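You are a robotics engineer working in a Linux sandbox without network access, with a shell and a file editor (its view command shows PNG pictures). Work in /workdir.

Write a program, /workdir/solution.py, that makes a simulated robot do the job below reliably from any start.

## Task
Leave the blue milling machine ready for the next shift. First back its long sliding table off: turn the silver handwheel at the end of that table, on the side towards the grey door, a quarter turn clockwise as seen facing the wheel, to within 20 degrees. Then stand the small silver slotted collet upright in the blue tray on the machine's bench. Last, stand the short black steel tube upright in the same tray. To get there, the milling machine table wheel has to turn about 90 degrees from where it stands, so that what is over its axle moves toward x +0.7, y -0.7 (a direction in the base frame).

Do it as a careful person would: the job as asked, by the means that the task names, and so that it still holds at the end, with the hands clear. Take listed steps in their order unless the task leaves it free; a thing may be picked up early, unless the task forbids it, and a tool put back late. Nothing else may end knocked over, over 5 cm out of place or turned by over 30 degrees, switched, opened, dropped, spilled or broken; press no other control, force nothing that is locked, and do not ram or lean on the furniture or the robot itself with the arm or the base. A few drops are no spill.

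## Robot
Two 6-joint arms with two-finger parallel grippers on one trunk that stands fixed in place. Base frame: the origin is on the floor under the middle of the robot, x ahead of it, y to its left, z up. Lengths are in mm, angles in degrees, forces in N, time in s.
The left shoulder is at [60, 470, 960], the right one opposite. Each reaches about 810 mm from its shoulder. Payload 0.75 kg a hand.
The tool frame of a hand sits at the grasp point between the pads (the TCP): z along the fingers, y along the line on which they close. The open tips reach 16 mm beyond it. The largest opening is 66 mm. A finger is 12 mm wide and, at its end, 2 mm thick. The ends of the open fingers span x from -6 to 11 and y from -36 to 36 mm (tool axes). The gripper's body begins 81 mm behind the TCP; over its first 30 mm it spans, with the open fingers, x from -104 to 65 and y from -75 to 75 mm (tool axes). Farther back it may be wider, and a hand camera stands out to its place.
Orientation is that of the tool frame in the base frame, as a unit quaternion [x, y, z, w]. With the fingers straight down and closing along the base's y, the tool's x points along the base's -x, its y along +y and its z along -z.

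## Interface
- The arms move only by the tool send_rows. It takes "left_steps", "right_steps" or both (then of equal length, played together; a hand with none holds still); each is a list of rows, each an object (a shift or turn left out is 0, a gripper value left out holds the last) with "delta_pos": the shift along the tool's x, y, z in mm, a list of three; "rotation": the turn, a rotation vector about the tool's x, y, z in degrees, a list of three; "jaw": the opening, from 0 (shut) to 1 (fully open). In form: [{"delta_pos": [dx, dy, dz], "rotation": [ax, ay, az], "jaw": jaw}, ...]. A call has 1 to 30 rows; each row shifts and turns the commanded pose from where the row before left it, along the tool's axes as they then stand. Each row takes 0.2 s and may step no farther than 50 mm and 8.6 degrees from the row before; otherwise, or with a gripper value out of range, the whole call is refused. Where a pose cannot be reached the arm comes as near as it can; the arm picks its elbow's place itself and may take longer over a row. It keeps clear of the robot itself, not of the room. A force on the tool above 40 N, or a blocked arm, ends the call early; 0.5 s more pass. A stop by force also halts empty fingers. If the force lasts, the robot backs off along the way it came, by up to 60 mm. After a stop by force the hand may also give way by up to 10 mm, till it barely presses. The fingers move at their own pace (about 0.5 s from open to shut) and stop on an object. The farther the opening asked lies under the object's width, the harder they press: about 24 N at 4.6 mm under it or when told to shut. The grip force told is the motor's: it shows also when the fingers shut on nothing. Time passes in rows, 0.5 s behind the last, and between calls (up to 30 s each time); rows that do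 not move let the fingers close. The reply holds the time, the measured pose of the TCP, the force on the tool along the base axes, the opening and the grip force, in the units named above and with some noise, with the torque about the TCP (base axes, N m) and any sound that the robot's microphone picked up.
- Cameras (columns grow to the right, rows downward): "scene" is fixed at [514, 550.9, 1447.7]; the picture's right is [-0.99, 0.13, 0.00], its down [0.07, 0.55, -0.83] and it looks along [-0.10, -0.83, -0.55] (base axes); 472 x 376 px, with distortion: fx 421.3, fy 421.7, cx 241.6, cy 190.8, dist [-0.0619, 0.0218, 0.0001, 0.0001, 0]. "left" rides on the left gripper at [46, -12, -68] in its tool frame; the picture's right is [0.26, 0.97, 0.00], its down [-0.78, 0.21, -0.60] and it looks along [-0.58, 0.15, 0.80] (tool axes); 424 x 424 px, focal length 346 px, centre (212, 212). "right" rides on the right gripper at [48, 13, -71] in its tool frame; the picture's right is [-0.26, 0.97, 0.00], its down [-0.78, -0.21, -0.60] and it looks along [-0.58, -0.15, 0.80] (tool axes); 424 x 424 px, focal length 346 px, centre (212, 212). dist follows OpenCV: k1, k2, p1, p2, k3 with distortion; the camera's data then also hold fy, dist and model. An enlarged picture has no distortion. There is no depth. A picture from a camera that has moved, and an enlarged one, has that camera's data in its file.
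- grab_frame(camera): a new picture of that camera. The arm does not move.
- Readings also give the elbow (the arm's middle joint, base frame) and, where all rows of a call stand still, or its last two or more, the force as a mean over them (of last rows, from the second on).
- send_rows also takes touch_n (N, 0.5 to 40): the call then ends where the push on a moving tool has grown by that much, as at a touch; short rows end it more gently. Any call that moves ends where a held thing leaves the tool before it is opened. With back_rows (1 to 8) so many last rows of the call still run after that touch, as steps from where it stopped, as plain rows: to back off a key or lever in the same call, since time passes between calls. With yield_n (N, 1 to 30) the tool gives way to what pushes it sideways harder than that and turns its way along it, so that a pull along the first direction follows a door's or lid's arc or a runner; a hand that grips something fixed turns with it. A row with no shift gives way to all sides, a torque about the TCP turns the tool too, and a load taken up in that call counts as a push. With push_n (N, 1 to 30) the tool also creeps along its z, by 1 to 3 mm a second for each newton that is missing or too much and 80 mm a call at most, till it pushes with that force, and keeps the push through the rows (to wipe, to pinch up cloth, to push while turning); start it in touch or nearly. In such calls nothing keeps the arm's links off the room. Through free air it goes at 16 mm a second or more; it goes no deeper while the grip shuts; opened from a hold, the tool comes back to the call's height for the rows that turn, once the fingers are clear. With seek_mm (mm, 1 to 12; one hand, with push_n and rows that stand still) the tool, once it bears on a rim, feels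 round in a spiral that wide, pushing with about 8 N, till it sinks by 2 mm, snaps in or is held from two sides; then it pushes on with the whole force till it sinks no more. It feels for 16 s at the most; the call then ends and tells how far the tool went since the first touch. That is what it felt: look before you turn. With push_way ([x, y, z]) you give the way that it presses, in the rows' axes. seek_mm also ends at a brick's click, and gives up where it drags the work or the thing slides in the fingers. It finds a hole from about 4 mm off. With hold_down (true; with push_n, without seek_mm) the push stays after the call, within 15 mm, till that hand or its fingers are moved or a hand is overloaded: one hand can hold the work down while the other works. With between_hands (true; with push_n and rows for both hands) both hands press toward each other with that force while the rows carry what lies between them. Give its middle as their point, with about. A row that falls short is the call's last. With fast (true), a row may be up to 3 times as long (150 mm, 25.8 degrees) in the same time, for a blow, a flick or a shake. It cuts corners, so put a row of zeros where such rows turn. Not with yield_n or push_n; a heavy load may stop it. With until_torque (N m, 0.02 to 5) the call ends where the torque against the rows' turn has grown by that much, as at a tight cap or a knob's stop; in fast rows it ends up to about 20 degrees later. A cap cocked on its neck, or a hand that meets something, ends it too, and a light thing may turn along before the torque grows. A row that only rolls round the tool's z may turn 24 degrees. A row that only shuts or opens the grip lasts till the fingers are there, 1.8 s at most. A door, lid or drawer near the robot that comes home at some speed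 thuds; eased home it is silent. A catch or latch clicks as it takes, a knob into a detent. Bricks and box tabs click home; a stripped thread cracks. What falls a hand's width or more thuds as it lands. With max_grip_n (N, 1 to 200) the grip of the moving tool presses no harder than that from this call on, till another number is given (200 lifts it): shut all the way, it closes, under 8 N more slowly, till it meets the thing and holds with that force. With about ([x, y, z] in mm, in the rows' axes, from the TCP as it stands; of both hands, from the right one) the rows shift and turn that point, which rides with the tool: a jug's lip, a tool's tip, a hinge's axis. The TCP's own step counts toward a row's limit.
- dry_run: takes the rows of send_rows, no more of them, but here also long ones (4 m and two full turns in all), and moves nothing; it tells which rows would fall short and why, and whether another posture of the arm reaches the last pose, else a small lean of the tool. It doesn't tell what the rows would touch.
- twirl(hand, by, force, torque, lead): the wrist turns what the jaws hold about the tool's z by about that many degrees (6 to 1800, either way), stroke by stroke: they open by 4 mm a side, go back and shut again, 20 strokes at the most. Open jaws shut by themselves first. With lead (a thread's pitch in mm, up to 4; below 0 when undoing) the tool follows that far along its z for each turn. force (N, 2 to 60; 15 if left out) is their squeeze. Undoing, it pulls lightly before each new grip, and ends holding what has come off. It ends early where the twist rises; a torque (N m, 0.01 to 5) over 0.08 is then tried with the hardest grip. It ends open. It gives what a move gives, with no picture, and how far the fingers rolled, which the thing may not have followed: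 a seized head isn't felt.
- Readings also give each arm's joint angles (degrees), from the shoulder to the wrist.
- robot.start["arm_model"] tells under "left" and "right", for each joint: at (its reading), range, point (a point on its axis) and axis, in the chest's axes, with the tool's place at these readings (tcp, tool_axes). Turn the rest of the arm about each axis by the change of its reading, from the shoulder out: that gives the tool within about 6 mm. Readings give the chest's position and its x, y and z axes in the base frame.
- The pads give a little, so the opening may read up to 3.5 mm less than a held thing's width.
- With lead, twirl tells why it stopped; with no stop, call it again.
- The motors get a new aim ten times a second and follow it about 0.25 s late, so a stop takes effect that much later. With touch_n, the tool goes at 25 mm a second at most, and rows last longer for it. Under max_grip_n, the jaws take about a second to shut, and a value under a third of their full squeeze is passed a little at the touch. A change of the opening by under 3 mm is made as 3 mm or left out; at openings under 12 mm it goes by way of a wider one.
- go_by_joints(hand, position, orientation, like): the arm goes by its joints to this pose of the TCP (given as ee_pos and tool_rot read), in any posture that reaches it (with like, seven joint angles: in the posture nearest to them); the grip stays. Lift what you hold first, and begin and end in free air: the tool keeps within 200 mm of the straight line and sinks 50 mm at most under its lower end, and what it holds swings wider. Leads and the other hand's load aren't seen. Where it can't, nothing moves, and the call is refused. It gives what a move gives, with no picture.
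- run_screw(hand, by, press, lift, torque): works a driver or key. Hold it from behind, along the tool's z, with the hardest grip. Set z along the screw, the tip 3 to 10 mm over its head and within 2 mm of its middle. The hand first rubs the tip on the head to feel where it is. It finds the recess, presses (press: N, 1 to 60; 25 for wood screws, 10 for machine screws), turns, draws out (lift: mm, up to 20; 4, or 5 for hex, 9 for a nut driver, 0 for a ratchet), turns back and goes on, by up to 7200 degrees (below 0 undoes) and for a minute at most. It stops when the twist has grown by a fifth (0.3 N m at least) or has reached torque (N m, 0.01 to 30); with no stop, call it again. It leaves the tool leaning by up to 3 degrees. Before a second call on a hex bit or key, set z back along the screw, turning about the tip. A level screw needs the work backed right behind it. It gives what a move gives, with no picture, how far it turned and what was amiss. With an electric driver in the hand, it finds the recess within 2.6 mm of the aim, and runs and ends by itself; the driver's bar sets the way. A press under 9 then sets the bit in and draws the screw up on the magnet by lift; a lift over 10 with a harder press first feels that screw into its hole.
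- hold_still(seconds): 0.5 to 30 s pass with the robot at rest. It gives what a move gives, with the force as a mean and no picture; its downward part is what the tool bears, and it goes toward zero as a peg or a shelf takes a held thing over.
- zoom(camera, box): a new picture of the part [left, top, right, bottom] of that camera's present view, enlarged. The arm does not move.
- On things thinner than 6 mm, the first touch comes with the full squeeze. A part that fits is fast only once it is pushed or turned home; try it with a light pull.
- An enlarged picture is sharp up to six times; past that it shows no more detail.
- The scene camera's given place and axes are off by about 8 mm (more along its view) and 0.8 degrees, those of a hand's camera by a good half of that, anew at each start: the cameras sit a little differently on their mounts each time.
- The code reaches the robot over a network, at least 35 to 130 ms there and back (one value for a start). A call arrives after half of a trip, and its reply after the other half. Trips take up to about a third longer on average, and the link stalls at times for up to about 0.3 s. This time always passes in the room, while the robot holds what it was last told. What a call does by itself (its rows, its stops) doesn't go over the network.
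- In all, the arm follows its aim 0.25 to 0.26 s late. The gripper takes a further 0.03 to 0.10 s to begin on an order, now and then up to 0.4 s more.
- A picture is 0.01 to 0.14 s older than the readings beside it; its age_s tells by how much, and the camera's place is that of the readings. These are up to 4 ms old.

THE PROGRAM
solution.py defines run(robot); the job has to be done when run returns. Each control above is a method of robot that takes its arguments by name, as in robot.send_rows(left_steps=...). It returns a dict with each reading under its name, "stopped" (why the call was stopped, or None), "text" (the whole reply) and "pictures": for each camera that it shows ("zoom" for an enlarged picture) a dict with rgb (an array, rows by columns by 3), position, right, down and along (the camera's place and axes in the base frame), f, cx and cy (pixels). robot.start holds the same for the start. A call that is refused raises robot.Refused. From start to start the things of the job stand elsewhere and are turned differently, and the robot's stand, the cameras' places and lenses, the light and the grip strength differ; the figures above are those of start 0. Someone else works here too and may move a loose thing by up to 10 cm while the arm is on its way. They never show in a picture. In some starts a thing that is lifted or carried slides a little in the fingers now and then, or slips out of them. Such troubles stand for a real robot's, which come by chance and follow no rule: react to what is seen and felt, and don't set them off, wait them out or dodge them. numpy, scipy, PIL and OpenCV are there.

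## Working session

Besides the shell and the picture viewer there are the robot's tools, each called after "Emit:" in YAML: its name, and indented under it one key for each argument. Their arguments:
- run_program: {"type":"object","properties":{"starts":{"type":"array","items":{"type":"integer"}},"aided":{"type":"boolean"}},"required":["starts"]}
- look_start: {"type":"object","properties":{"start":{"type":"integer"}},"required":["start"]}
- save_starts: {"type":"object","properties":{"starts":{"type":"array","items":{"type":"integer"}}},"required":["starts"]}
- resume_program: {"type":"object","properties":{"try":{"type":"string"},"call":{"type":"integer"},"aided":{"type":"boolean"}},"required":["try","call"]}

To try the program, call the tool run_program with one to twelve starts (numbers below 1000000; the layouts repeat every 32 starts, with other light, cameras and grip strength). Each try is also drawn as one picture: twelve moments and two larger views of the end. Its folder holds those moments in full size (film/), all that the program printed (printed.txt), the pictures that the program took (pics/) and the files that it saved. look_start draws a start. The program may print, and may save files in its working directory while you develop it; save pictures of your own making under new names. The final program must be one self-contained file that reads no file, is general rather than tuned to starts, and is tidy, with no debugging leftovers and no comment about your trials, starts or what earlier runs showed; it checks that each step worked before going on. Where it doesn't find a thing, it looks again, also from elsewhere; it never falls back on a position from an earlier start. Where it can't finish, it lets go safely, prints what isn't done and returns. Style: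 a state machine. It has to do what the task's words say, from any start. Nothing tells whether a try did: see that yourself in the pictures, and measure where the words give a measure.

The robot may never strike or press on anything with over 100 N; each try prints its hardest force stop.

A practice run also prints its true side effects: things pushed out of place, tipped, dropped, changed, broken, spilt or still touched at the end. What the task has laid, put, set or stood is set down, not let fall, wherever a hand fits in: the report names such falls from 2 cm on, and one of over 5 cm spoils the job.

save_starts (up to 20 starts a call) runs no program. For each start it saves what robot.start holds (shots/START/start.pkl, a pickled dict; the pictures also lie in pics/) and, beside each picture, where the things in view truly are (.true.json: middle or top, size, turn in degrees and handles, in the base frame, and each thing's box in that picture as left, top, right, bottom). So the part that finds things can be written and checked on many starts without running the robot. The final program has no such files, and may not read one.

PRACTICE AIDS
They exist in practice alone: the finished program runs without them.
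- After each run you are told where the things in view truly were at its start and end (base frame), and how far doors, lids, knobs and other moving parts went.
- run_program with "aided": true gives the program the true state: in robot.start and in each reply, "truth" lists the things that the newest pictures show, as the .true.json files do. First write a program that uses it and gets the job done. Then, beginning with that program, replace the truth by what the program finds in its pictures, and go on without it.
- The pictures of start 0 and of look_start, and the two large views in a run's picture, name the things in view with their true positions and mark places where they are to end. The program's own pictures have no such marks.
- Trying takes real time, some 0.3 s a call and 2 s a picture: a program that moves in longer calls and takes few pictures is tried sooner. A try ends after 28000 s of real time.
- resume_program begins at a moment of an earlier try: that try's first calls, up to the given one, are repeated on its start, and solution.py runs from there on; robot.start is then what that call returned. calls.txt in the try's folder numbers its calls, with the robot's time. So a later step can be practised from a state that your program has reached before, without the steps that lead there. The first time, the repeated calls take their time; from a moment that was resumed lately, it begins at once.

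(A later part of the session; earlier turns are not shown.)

Emit:
run_program:
  starts: [322,323,324,325,326,327,328,329,330,331]

```text
start 322: the program ran to its end; ended at 259 s after 145 calls; force stops 0; side effects: none; picture: runs/039_start322/film.png
truly, at the start (base frame, mm): milling machine table wheel middle [807.0, -152.0, 1046.0], turned to -0.0 degrees (shut -7200.0, open 7200.0); collet middle [381.0, -126.0, 867.0], turned 51.0 degrees; out tray top [674.0, -76.0, 854.0], turned 32.0 degrees; steel spacer middle [447.0, -103.0, 880.0], turned -137.0 degrees; dispatch tray middle [674.0, -76.0, 870.0], turned 32.0 degrees
truly, at the end (base frame, mm): milling machine table wheel middle [806.0, -153.0, 1053.0], turned to 90.0 degrees (shut -7200.0, open 7200.0); collet middle [675.0, -67.0, 871.0], turned 104.0 degrees; out tray top [674.0, -76.0, 854.0], turned 32.0 degrees; steel spacer middle [642.0, -95.0, 884.0], turned 55.0 degrees
truly, parts that move: milling machine table wheel turns from -7200 (shut) to 7200 (open) degrees: -0 at the start, -0.4 to 90.3 on the way, 90 at the end; milling machine table slides from -60 (shut) to 60 (open) mm: -0 at the start, -0 to 0.8 on the way, 0.8 at the end; milling machine vice jaw slides from -1 (shut) to 46 (open) mm: 0 at the start, 0 to 0 on the way, 0 at the end; mill drawer unit chucks drawer slides from 0 (shut) to 257 (open) mm: 0 at the start, 0 to 0 on the way, 0 at the end; mill drawer unit parallels drawer slides from 0 (shut) to 257 (open) mm: 0 at the start, 0 to 0 on the way, 0 at the end; milling machine cross wheel turns from -2400 (shut) to 4800 (open) degrees: -0 at the start, -0 to -0 on the way, -0 at the end; milling machine saddle slides from -20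 (shut) to 40 (open) mm: -0 at the start, -0 to -0 on the way, -0 at the end
SET_DOWN: the collet has slid in the fingers
GRASP: the tube has left the fingers
Done: the wheel is turned by 91 degrees, and the collet and the tube stand in the tray.

start 323: the program ran to its end; ended at 189 s after 104 calls; force stops 0; side effects: none; picture: runs/039_start323/film.png
truly, at the start (base frame, mm): milling machine table wheel middle [807.0, -152.0, 1046.0], turned to -0.0 degrees (shut -7200.0, open 7200.0); collet middle [345.0, -156.0, 867.0], turned 43.0 degrees; out tray top [607.0, -118.0, 854.0], turned -172.0 degrees; steel spacer middle [339.0, -12.0, 880.0], turned -82.0 degrees; dispatch tray middle [607.0, -118.0, 870.0], turned -172.0 degrees
truly, at the end (base frame, mm): milling machine table wheel middle [806.0, -152.0, 1052.0], turned to 87.9 degrees (shut -7200.0, open 7200.0); collet middle [575.0, -122.0, 871.0], turned -28.0 degrees; out tray top [608.0, -118.0, 854.0], turned -172.0 degrees; steel spacer middle [638.0, -113.0, 884.0], turned -159.0 degrees
truly, parts that move: milling machine table wheel turns from -7200 (shut) to 7200 (open) degrees: -0 at the start, -0.1 to 88 on the way, 87.9 at the end; milling machine table slides from -60 (shut) to 60 (open) mm: -0 at the start, -0 to 0.7 on the way, 0.7 at the end; mill drawer unit chucks drawer slides from 0 (shut) to 257 (open) mm: 0 at the start, 0 to 0 on the way, 0 at the end; mill drawer unit parallels drawer slides from 0 (shut) to 257 (open) mm: 0 at the start, 0 to 0 on the way, 0 at the end; milling machine saddle slides from -20 (shut) to 40 (open) mm: -0 at the start, -0 to -0 on the way, -0 at the end
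Done: the wheel is turned by 88 degrees, and the collet and the tube stand in the tray.

start 324: the program ran to its end; ended at 210 s after 118 calls; force stops 0; side effects: none; picture: runs/039_start324/film.png
truly, at the start (base frame, mm): milling machine table wheel middle [757.0, -202.0, 1046.0], turned to -0.0 degrees (shut -7200.0, open 7200.0); collet middle [263.0, -216.0, 867.0], turned -167.0 degrees; out tray top [555.0, -130.0, 854.0], turned -144.0 degrees; steel spacer middle [325.0, -64.0, 880.0], turned -149.0 degrees; dispatch tray middle [555.0, -130.0, 870.0], turned -144.0 degrees
truly, at the end (base frame, mm): milling machine table wheel middle [756.0, -202.0, 1053.0], turned to 91.8 degrees (shut -7200.0, open 7200.0); collet middle [532.0, -143.0, 871.0], turned 157.0 degrees; out tray top [557.0, -129.0, 854.0], turned -144.0 degrees; steel spacer middle [577.0, -124.0, 884.0], turned -147.0 degrees; chip brush middle [307.0, 500.0, 854.0], turned -86.0 degrees; aluminium block middle [420.0, 530.0, 870.0], turned -80.0 degrees
truly, parts that move: milling machine table wheel turns from -7200 (shut) to 7200 (open) degrees: -0 at the start, -1 to 91.8 on the way, 91.8 at the end; milling machine table slides from -60 (shut) to 60 (open) mm: -0 at the start, -0 to 0.8 on the way, 0.8 at the end; milling machine vice jaw slides from -1 (shut) to 46 (open) mm: -0 at the start, -0 to -0 on the way, -0 at the end; mill drawer unit chucks drawer slides from 0 (shut) to 257 (open) mm: 0 at the start, 0 to 0 on the way, 0 at the end; mill drawer unit parallels drawer slides from 0 (shut) to 257 (open) mm: 0 at the start, 0 to 0 on the way, 0 at the end; milling machine saddle slides from -20 (shut) to 40 (open) mm: -0 at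 the start, -0 to -0 on the way, -0 at the end
Done: the wheel is turned by 92 degrees, and the collet and the tube stand in the tray.

start 325: the program ran to its end; ended at 190 s after 116 calls; force stops 0; side effects: none; picture: runs/039_start325/film.png
truly, at the start (base frame, mm): milling machine table wheel middle [676.0, -466.0, 1046.0], turned to -0.0 degrees (shut -7200.0, open 7200.0); collet middle [398.0, -182.0, 867.0], turned -16.0 degrees; out tray top [576.0, -309.0, 855.0], turned 111.0 degrees; steel spacer middle [451.0, 10.0, 880.0], turned -38.0 degrees; dispatch tray middle [576.0, -309.0, 871.0], turned 111.0 degrees
truly, at the end (base frame, mm): milling machine table wheel middle [675.0, -466.0, 1053.0], turned to 93.9 degrees (shut -7200.0, open 7200.0); collet middle [596.0, -331.0, 872.0], turned -60.0 degrees; out tray top [578.0, -308.0, 855.0], turned 111.0 degrees; steel spacer middle [567.0, -283.0, 885.0], turned -60.0 degrees; dispatch tray middle [578.0, -308.0, 871.0], turned 111.0 degrees
truly, parts that move: milling machine table wheel turns from -7200 (shut) to 7200 (open) degrees: -0 at the start, -0.5 to 93.9 on the way, 93.9 at the end; milling machine table slides from -60 (shut) to 60 (open) mm: -0 at the start, -0 to 0.8 on the way, 0.8 at the end; mill drawer unit parallels drawer slides from 0 (shut) to 257 (open) mm: 0 at the start, 0 to 0 on the way, 0 at the end; milling machine saddle slides from -20 (shut) to 40 (open) mm: -0 at the start, -0 to -0 on the way, -0 at the end; mill drawer unit chucks drawer slides from 0 (shut) to 257 (open) mm: 0 at the start, 0 to 0 on the way, 0 at the end
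Done: the wheel is turned by 93 degrees, and the collet and the tube stand in the tray.

start 326: the program ran to its end; ended at 187 s after 111 calls; force stops 0; side effects: none; picture: runs/039_start326/film.png
truly, at the start (base frame, mm): milling machine table wheel middle [676.0, -395.0, 1046.0], turned to -0.0 degrees (shut -7200.0, open 7200.0); collet middle [443.0, 34.0, 867.0], turned 135.0 degrees; out tray top [513.0, -240.0, 855.0], turned 130.0 degrees; steel spacer middle [448.0, -21.0, 880.0], turned 140.0 degrees; dispatch tray middle [514.0, -240.0, 871.0], turned 130.0 degrees
truly, at the end (base frame, mm): milling machine table wheel middle [675.0, -395.0, 1053.0], turned to 93.4 degrees (shut -7200.0, open 7200.0); collet middle [508.0, -210.0, 872.0], turned 97.0 degrees; out tray top [516.0, -239.0, 855.0], turned 130.0 degrees; steel spacer middle [541.0, -256.0, 885.0], turned 158.0 degrees; dispatch tray middle [517.0, -238.0, 871.0], turned 130.0 degrees
truly, parts that move: milling machine table wheel turns from -7200 (shut) to 7200 (open) degrees: -0 at the start, -0 to 93.4 on the way, 93.4 at the end; milling machine cross wheel turns from -2400 (shut) to 4800 (open) degrees: -0 at the start, -0 to -0 on the way, -0 at the end; milling machine table slides from -60 (shut) to 60 (open) mm: -0 at the start, -0 to 0.8 on the way, 0.8 at the end; milling machine vice jaw slides from -1 (shut) to 46 (open) mm: -0 at the start, -0 to -0 on the way, -0 at the end; mill drawer unit chucks drawer slides from 0 (shut) to 257 (open) mm: 0 at the start, 0 to 0 on the way, 0 at the end; mill drawer unit parallels drawer slides from 0 (shut) to 257 (open) mm: 0 at the start, 0 to 0 on the way, 0 at the end
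Done: the wheel is turned by 95 degrees, and the collet and the tube stand in the tray.

start 327: the program ran to its end; ended at 232 s after 118 calls; force stops 0; side effects: none; picture: runs/039_start327/film.png
truly, at the start (base frame, mm): milling machine table wheel middle [676.0, -395.0, 1046.0], turned to -0.0 degrees (shut -7200.0, open 7200.0); collet middle [375.0, 9.0, 867.0], turned 32.0 degrees; out tray top [494.0, -180.0, 855.0], turned 143.0 degrees; steel spacer middle [434.0, -65.0, 880.0], turned 158.0 degrees
truly, at the end (base frame, mm): milling machine table wheel middle [675.0, -395.0, 1053.0], turned to 94.5 degrees (shut -7200.0, open 7200.0); collet middle [478.0, -164.0, 872.0], turned 35.0 degrees; out tray top [495.0, -179.0, 855.0], turned 144.0 degrees; steel spacer middle [528.0, -200.0, 885.0], turned 61.0 degrees
truly, parts that move: milling machine table wheel turns from -7200 (shut) to 7200 (open) degrees: -0 at the start, -1.2 to 94.5 on the way, 94.5 at the end; milling machine cross wheel turns from -2400 (shut) to 4800 (open) degrees: -0 at the start, -0 to -0 on the way, -0 at the end; milling machine table slides from -60 (shut) to 60 (open) mm: -0 at the start, -0 to 0.8 on the way, 0.8 at the end; milling machine vice jaw slides from -1 (shut) to 46 (open) mm: -0 at the start, -0 to -0 on the way, -0 at the end; mill drawer unit chucks drawer slides from 0 (shut) to 257 (open) mm: 0 at the start, 0 to 0 on the way, 0 at the end; mill drawer unit parallels drawer slides from 0 (shut) to 257 (open) mm: 0 at the start, 0 to 0 on the way, 0 at the end
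READ_WHEEL: the crank is not where it was
Done: the wheel is turned by 94 degrees, and the collet and the tube stand in the tray.

start 328: the program ran to its end; ended at 227 s after 129 calls; force stops 5, the hardest at 40 N; side effects: none; picture: runs/039_start328/film.png
truly, at the start (base frame, mm): milling machine table wheel middle [807.0, -152.0, 1046.0], turned to -0.0 degrees (shut -7200.0, open 7200.0); collet middle [321.0, 11.0, 867.0], turned 51.0 degrees; out tray top [614.0, -108.0, 855.0], turned -137.0 degrees; steel spacer middle [381.0, -103.0, 880.0], turned -3.0 degrees; dispatch tray middle [614.0, -108.0, 871.0], turned -137.0 degrees
truly, at the end (base frame, mm): milling machine table wheel middle [806.0, -153.0, 1053.0], turned to 90.0 degrees (shut -7200.0, open 7200.0); collet middle [593.0, -127.0, 872.0], turned 105.0 degrees; out tray top [614.0, -108.0, 855.0], turned -137.0 degrees; steel spacer middle [643.0, -83.0, 885.0], turned -80.0 degrees
truly, parts that move: milling machine table wheel turns from -7200 (shut) to 7200 (open) degrees: -0 at the start, -0.1 to 90 on the way, 90 at the end; milling machine cross wheel turns from -2400 (shut) to 4800 (open) degrees: -0 at the start, -0 to -0 on the way, -0 at the end; milling machine table slides from -60 (shut) to 60 (open) mm: 0.4 at the start, 0.4 to 0.7 on the way, 0.7 at the end; mill drawer unit chucks drawer slides from 0 (shut) to 257 (open) mm: 0 at the start, 0 to 0 on the way, 0 at the end; mill drawer unit parallels drawer slides from 0 (shut) to 257 (open) mm: 0 at the start, 0 to 0 on the way, 0 at the end; milling machine saddle slides from -20 (shut) to 40 (open) mm: -0 at the start, -0 to -0 on the way, -0 at the end
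GRASP: the collet is not where it was
Done: the wheel is turned by 89 degrees, and the collet and the tube stand in the tray.

start 329: the program ran to its end; ended at 197 s after 110 calls; force stops 0; side effects: none; picture: runs/039_start329/film.png
truly, at the start (base frame, mm): milling machine table wheel middle [807.0, -152.0, 1046.0], turned to -0.0 degrees (shut -7200.0, open 7200.0); collet middle [379.0, -128.0, 867.0], turned 77.0 degrees; out tray top [611.0, -129.0, 855.0], turned 18.0 degrees; steel spacer middle [373.0, -17.0, 880.0], turned 88.0 degrees; dispatch tray middle [611.0, -129.0, 871.0], turned 18.0 degrees
truly, at the end (base frame, mm): milling machine table wheel middle [807.0, -152.0, 1053.0], turned to 94.2 degrees (shut -7200.0, open 7200.0); collet middle [593.0, -132.0, 872.0], turned 82.0 degrees; out tray top [612.0, -129.0, 855.0], turned 18.0 degrees; steel spacer middle [649.0, -115.0, 885.0], turned 79.0 degrees
truly, parts that move: milling machine table wheel turns from -7200 (shut) to 7200 (open) degrees: -0 at the start, -0 to 94.2 on the way, 94.2 at the end; milling machine cross wheel turns from -2400 (shut) to 4800 (open) degrees: -0 at the start, -0.1 to -0 on the way, -0.1 at the end; milling machine table slides from -60 (shut) to 60 (open) mm: -0 at the start, -0 to 0.8 on the way, 0.8 at the end; milling machine vice jaw slides from -1 (shut) to 46 (open) mm: 0 at the start, 0 to 0 on the way, 0 at the end; mill drawer unit chucks drawer slides from 0 (shut) to 257 (open) mm: 0 at the start, 0 to 0 on the way, 0 at the end; mill drawer unit parallels drawer slides from 0 (shut) to 257 (open) mm: 0 at the start, 0 to 0 on the way, 0 at the end; milling machine saddle slides from -20 (shut)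 to 40 (open) mm: -0 at the start, -0 to -0 on the way, -0 at the end
Done: the wheel is turned by 94 degrees, and the collet and the tube stand in the tray.

start 330: the program ran to its end; ended at 205 s after 116 calls; force stops 0; side effects: none; picture: runs/039_start330/film.png
truly, at the start (base frame, mm): milling machine table wheel middle [676.0, -395.0, 1046.0], turned to -0.0 degrees (shut -7200.0, open 7200.0); collet middle [435.0, -85.0, 867.0], turned 9.0 degrees; out tray top [584.0, -229.0, 855.0], turned 29.0 degrees; steel spacer middle [383.0, 20.0, 880.0], turned 53.0 degrees; dispatch tray middle [584.0, -229.0, 871.0], turned 29.0 degrees
truly, at the end (base frame, mm): milling machine table wheel middle [675.0, -395.0, 1052.0], turned to 89.2 degrees (shut -7200.0, open 7200.0); collet middle [568.0, -241.0, 872.0], turned -5.0 degrees; out tray top [586.0, -228.0, 855.0], turned 29.0 degrees; steel spacer middle [611.0, -211.0, 885.0], turned 57.0 degrees; dispatch tray middle [586.0, -228.0, 871.0], turned 29.0 degrees
truly, parts that move: milling machine table wheel turns from -7200 (shut) to 7200 (open) degrees: -0 at the start, -1.9 to 96.9 on the way, 89.2 at the end; milling machine table slides from -60 (shut) to 60 (open) mm: -0 at the start, -0 to 0.8 on the way, 0.7 at the end; milling machine vice jaw slides from -1 (shut) to 46 (open) mm: -0 at the start, -0 to -0 on the way, -0 at the end; milling machine cross wheel turns from -2400 (shut) to 4800 (open) degrees: -0 at the start, -0 to -0 on the way, -0 at the end; mill drawer unit chucks drawer slides from 0 (shut) to 257 (open) mm: 0 at the start, 0 to 0 on the way, 0 at the end; mill drawer unit parallels drawer slides from 0 (shut) to 257 (open) mm: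 0 at the start, 0 to 0 on the way, 0 at the end; milling machine saddle slides from -20 (shut) to 40 (open) mm: -0 at the start, -0 to -0 on the way, -0 at the end
Done: the wheel is turned by 91 degrees, and the collet and the tube stand in the tray.

start 331: the program ran to its end; ended at 228 s after 130 calls; force stops 0; side effects: none; picture: runs/039_start331/film.png
truly, at the start (base frame, mm): milling machine table wheel middle [757.0, -152.0, 1046.0], turned to -0.0 degrees (shut -7200.0, open 7200.0); collet middle [368.0, -156.0, 867.0], turned 33.0 degrees; out tray top [565.0, -102.0, 855.0], turned -47.0 degrees; steel spacer middle [318.0, -94.0, 880.0], turned -114.0 degrees; dispatch tray middle [565.0, -102.0, 871.0], turned -47.0 degrees; mill drawer unit chucks drawer middle [367.0, 90.0, 641.0], slid to 0.0 (shut 0.0, open 257.0)
truly, at the end (base frame, mm): milling machine table wheel middle [757.0, -153.0, 1053.0], turned to 94.2 degrees (shut -7200.0, open 7200.0); collet middle [586.0, -123.0, 872.0], turned -7.0 degrees; out tray top [566.0, -101.0, 855.0], turned -47.0 degrees; steel spacer middle [544.0, -85.0, 885.0], turned -143.0 degrees
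truly, parts that move: milling machine table wheel turns from -7200 (shut) to 7200 (open) degrees: -0 at the start, -0.8 to 94.2 on the way, 94.2 at the end; mill drawer unit chucks drawer slides from 0 (shut) to 257 (open) mm: 0 at the start, 0 to 0 on the way, 0 at the end; milling machine table slides from -60 (shut) to 60 (open) mm: -0 at the start, -0 to 0.8 on the way, 0.8 at the end; milling machine vice jaw slides from -1 (shut) to 46 (open) mm: -0 at the start, -0 to -0 on the way, 0 at the end; mill drawer unit parallels drawer slides from 0 (shut) to 257 (open) mm: 0 at the start, 0 to 0 on the way, 0 at the end; milling machine saddle slides from -20 (shut) to 40 (open) mm: -0 at the start, -0 to -0 on the way, -0 at the end
READ_WHEEL: the crank is not where it was
GRASP: the collet is not where it was
Done: the wheel is turned by 94 degrees, and the collet and the tube stand in the tray.
```

```bash
cd /workdir; python - <<'E'
from PIL import Image, ImageDraw
import glob,os
ims=[]
for s in range(312,332):
    d=glob.glob(f'runs/03[89]_start{s}/pics')[0]
    fs=sorted([f for f in glob.glob(d+'/*.png') if 'scene' not in f and 'zoom' not in f], key=lambda f:int(os.path.basename(f).split('_')[0]))
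    im=Image.open(fs[-2]).convert('RGB').crop((82,20,342,280)).resize((320,320),Image.LANCZOS)
    ImageDraw.Draw(im).text((4,4),str(s),fill=(255,255,0))
    ims.append(im)
W=Image.new('RGB',(320*5,320*4))
for k,im in enumerate(ims): W.paste(im,(320*(k%5),320*(k//5)))
W.save('view/ends_039.png')
E
cmp solution.py runs/039_start331/solution.py && echo same; grep -nE 'open\(|import (os|pickle|json)|truth|imwrite|\.save\(' solution.py
```

```text
same
```

View /workdir/view/ends_039.png

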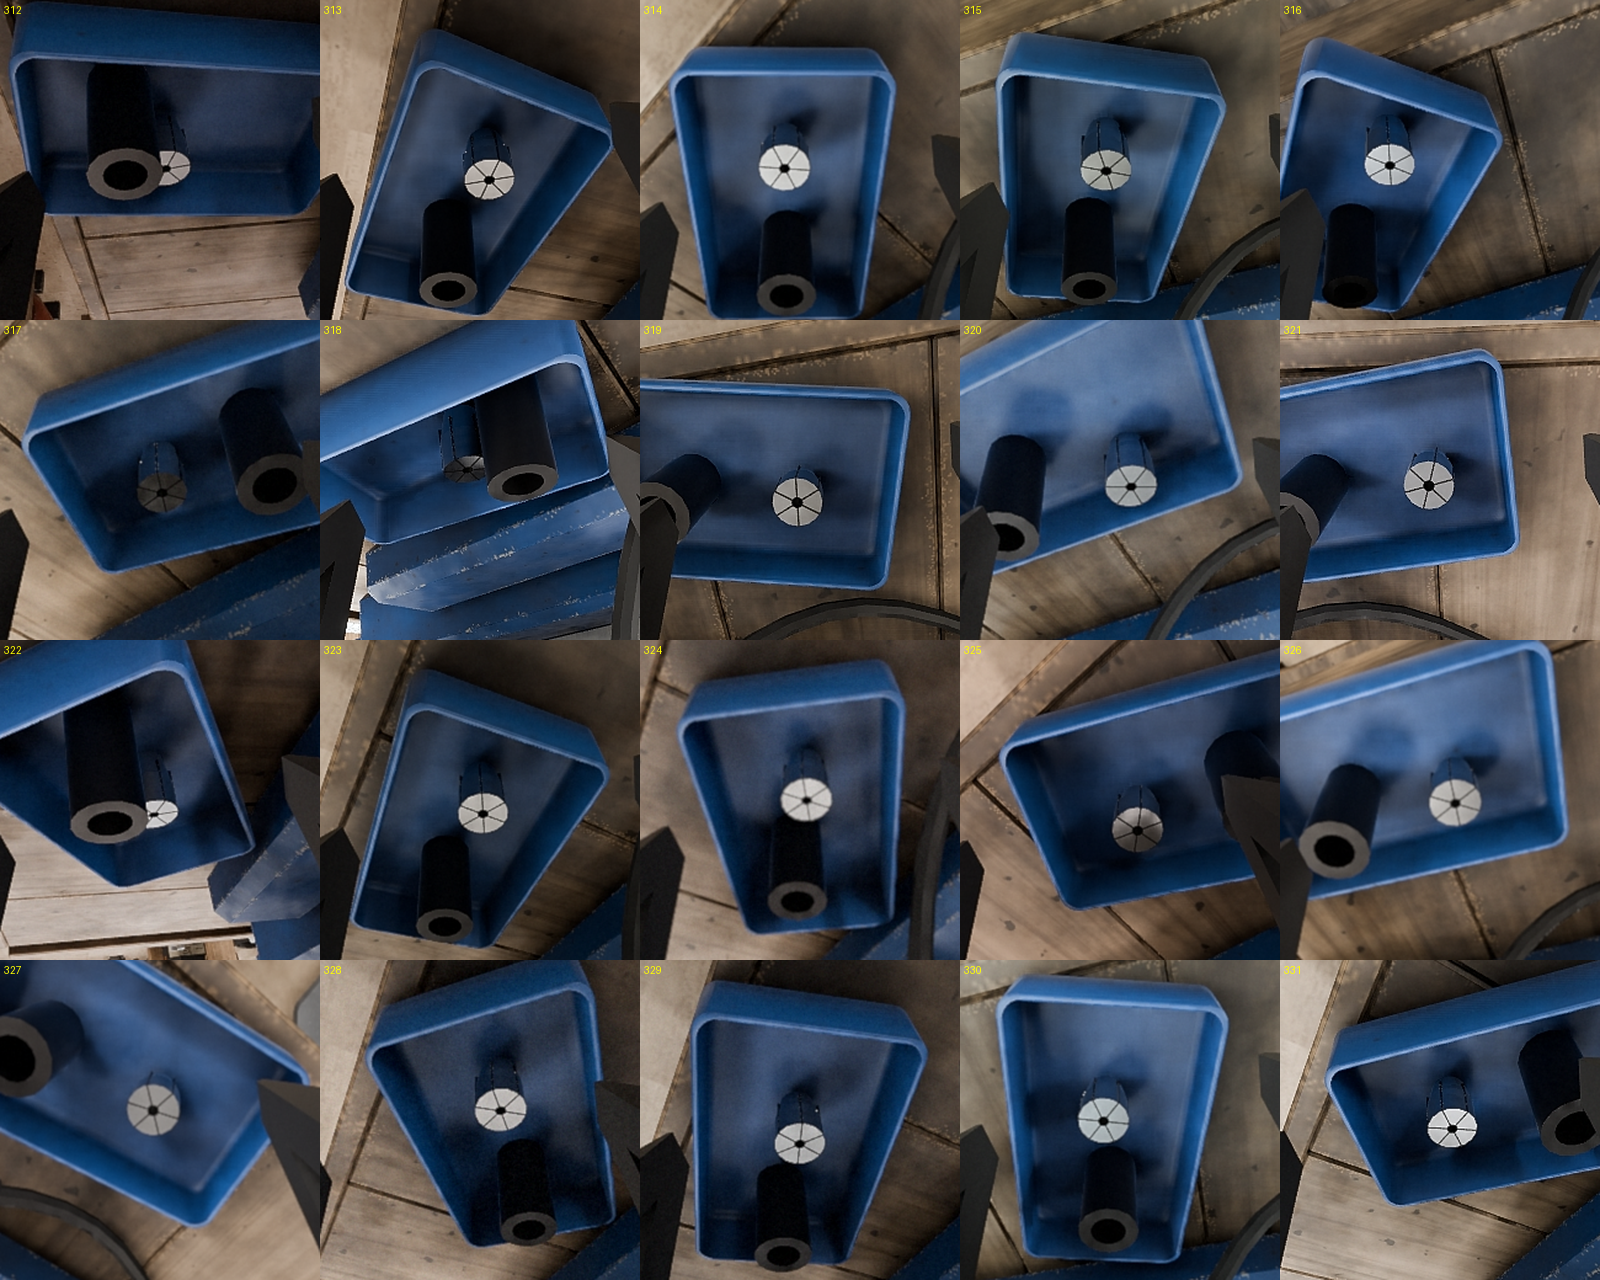

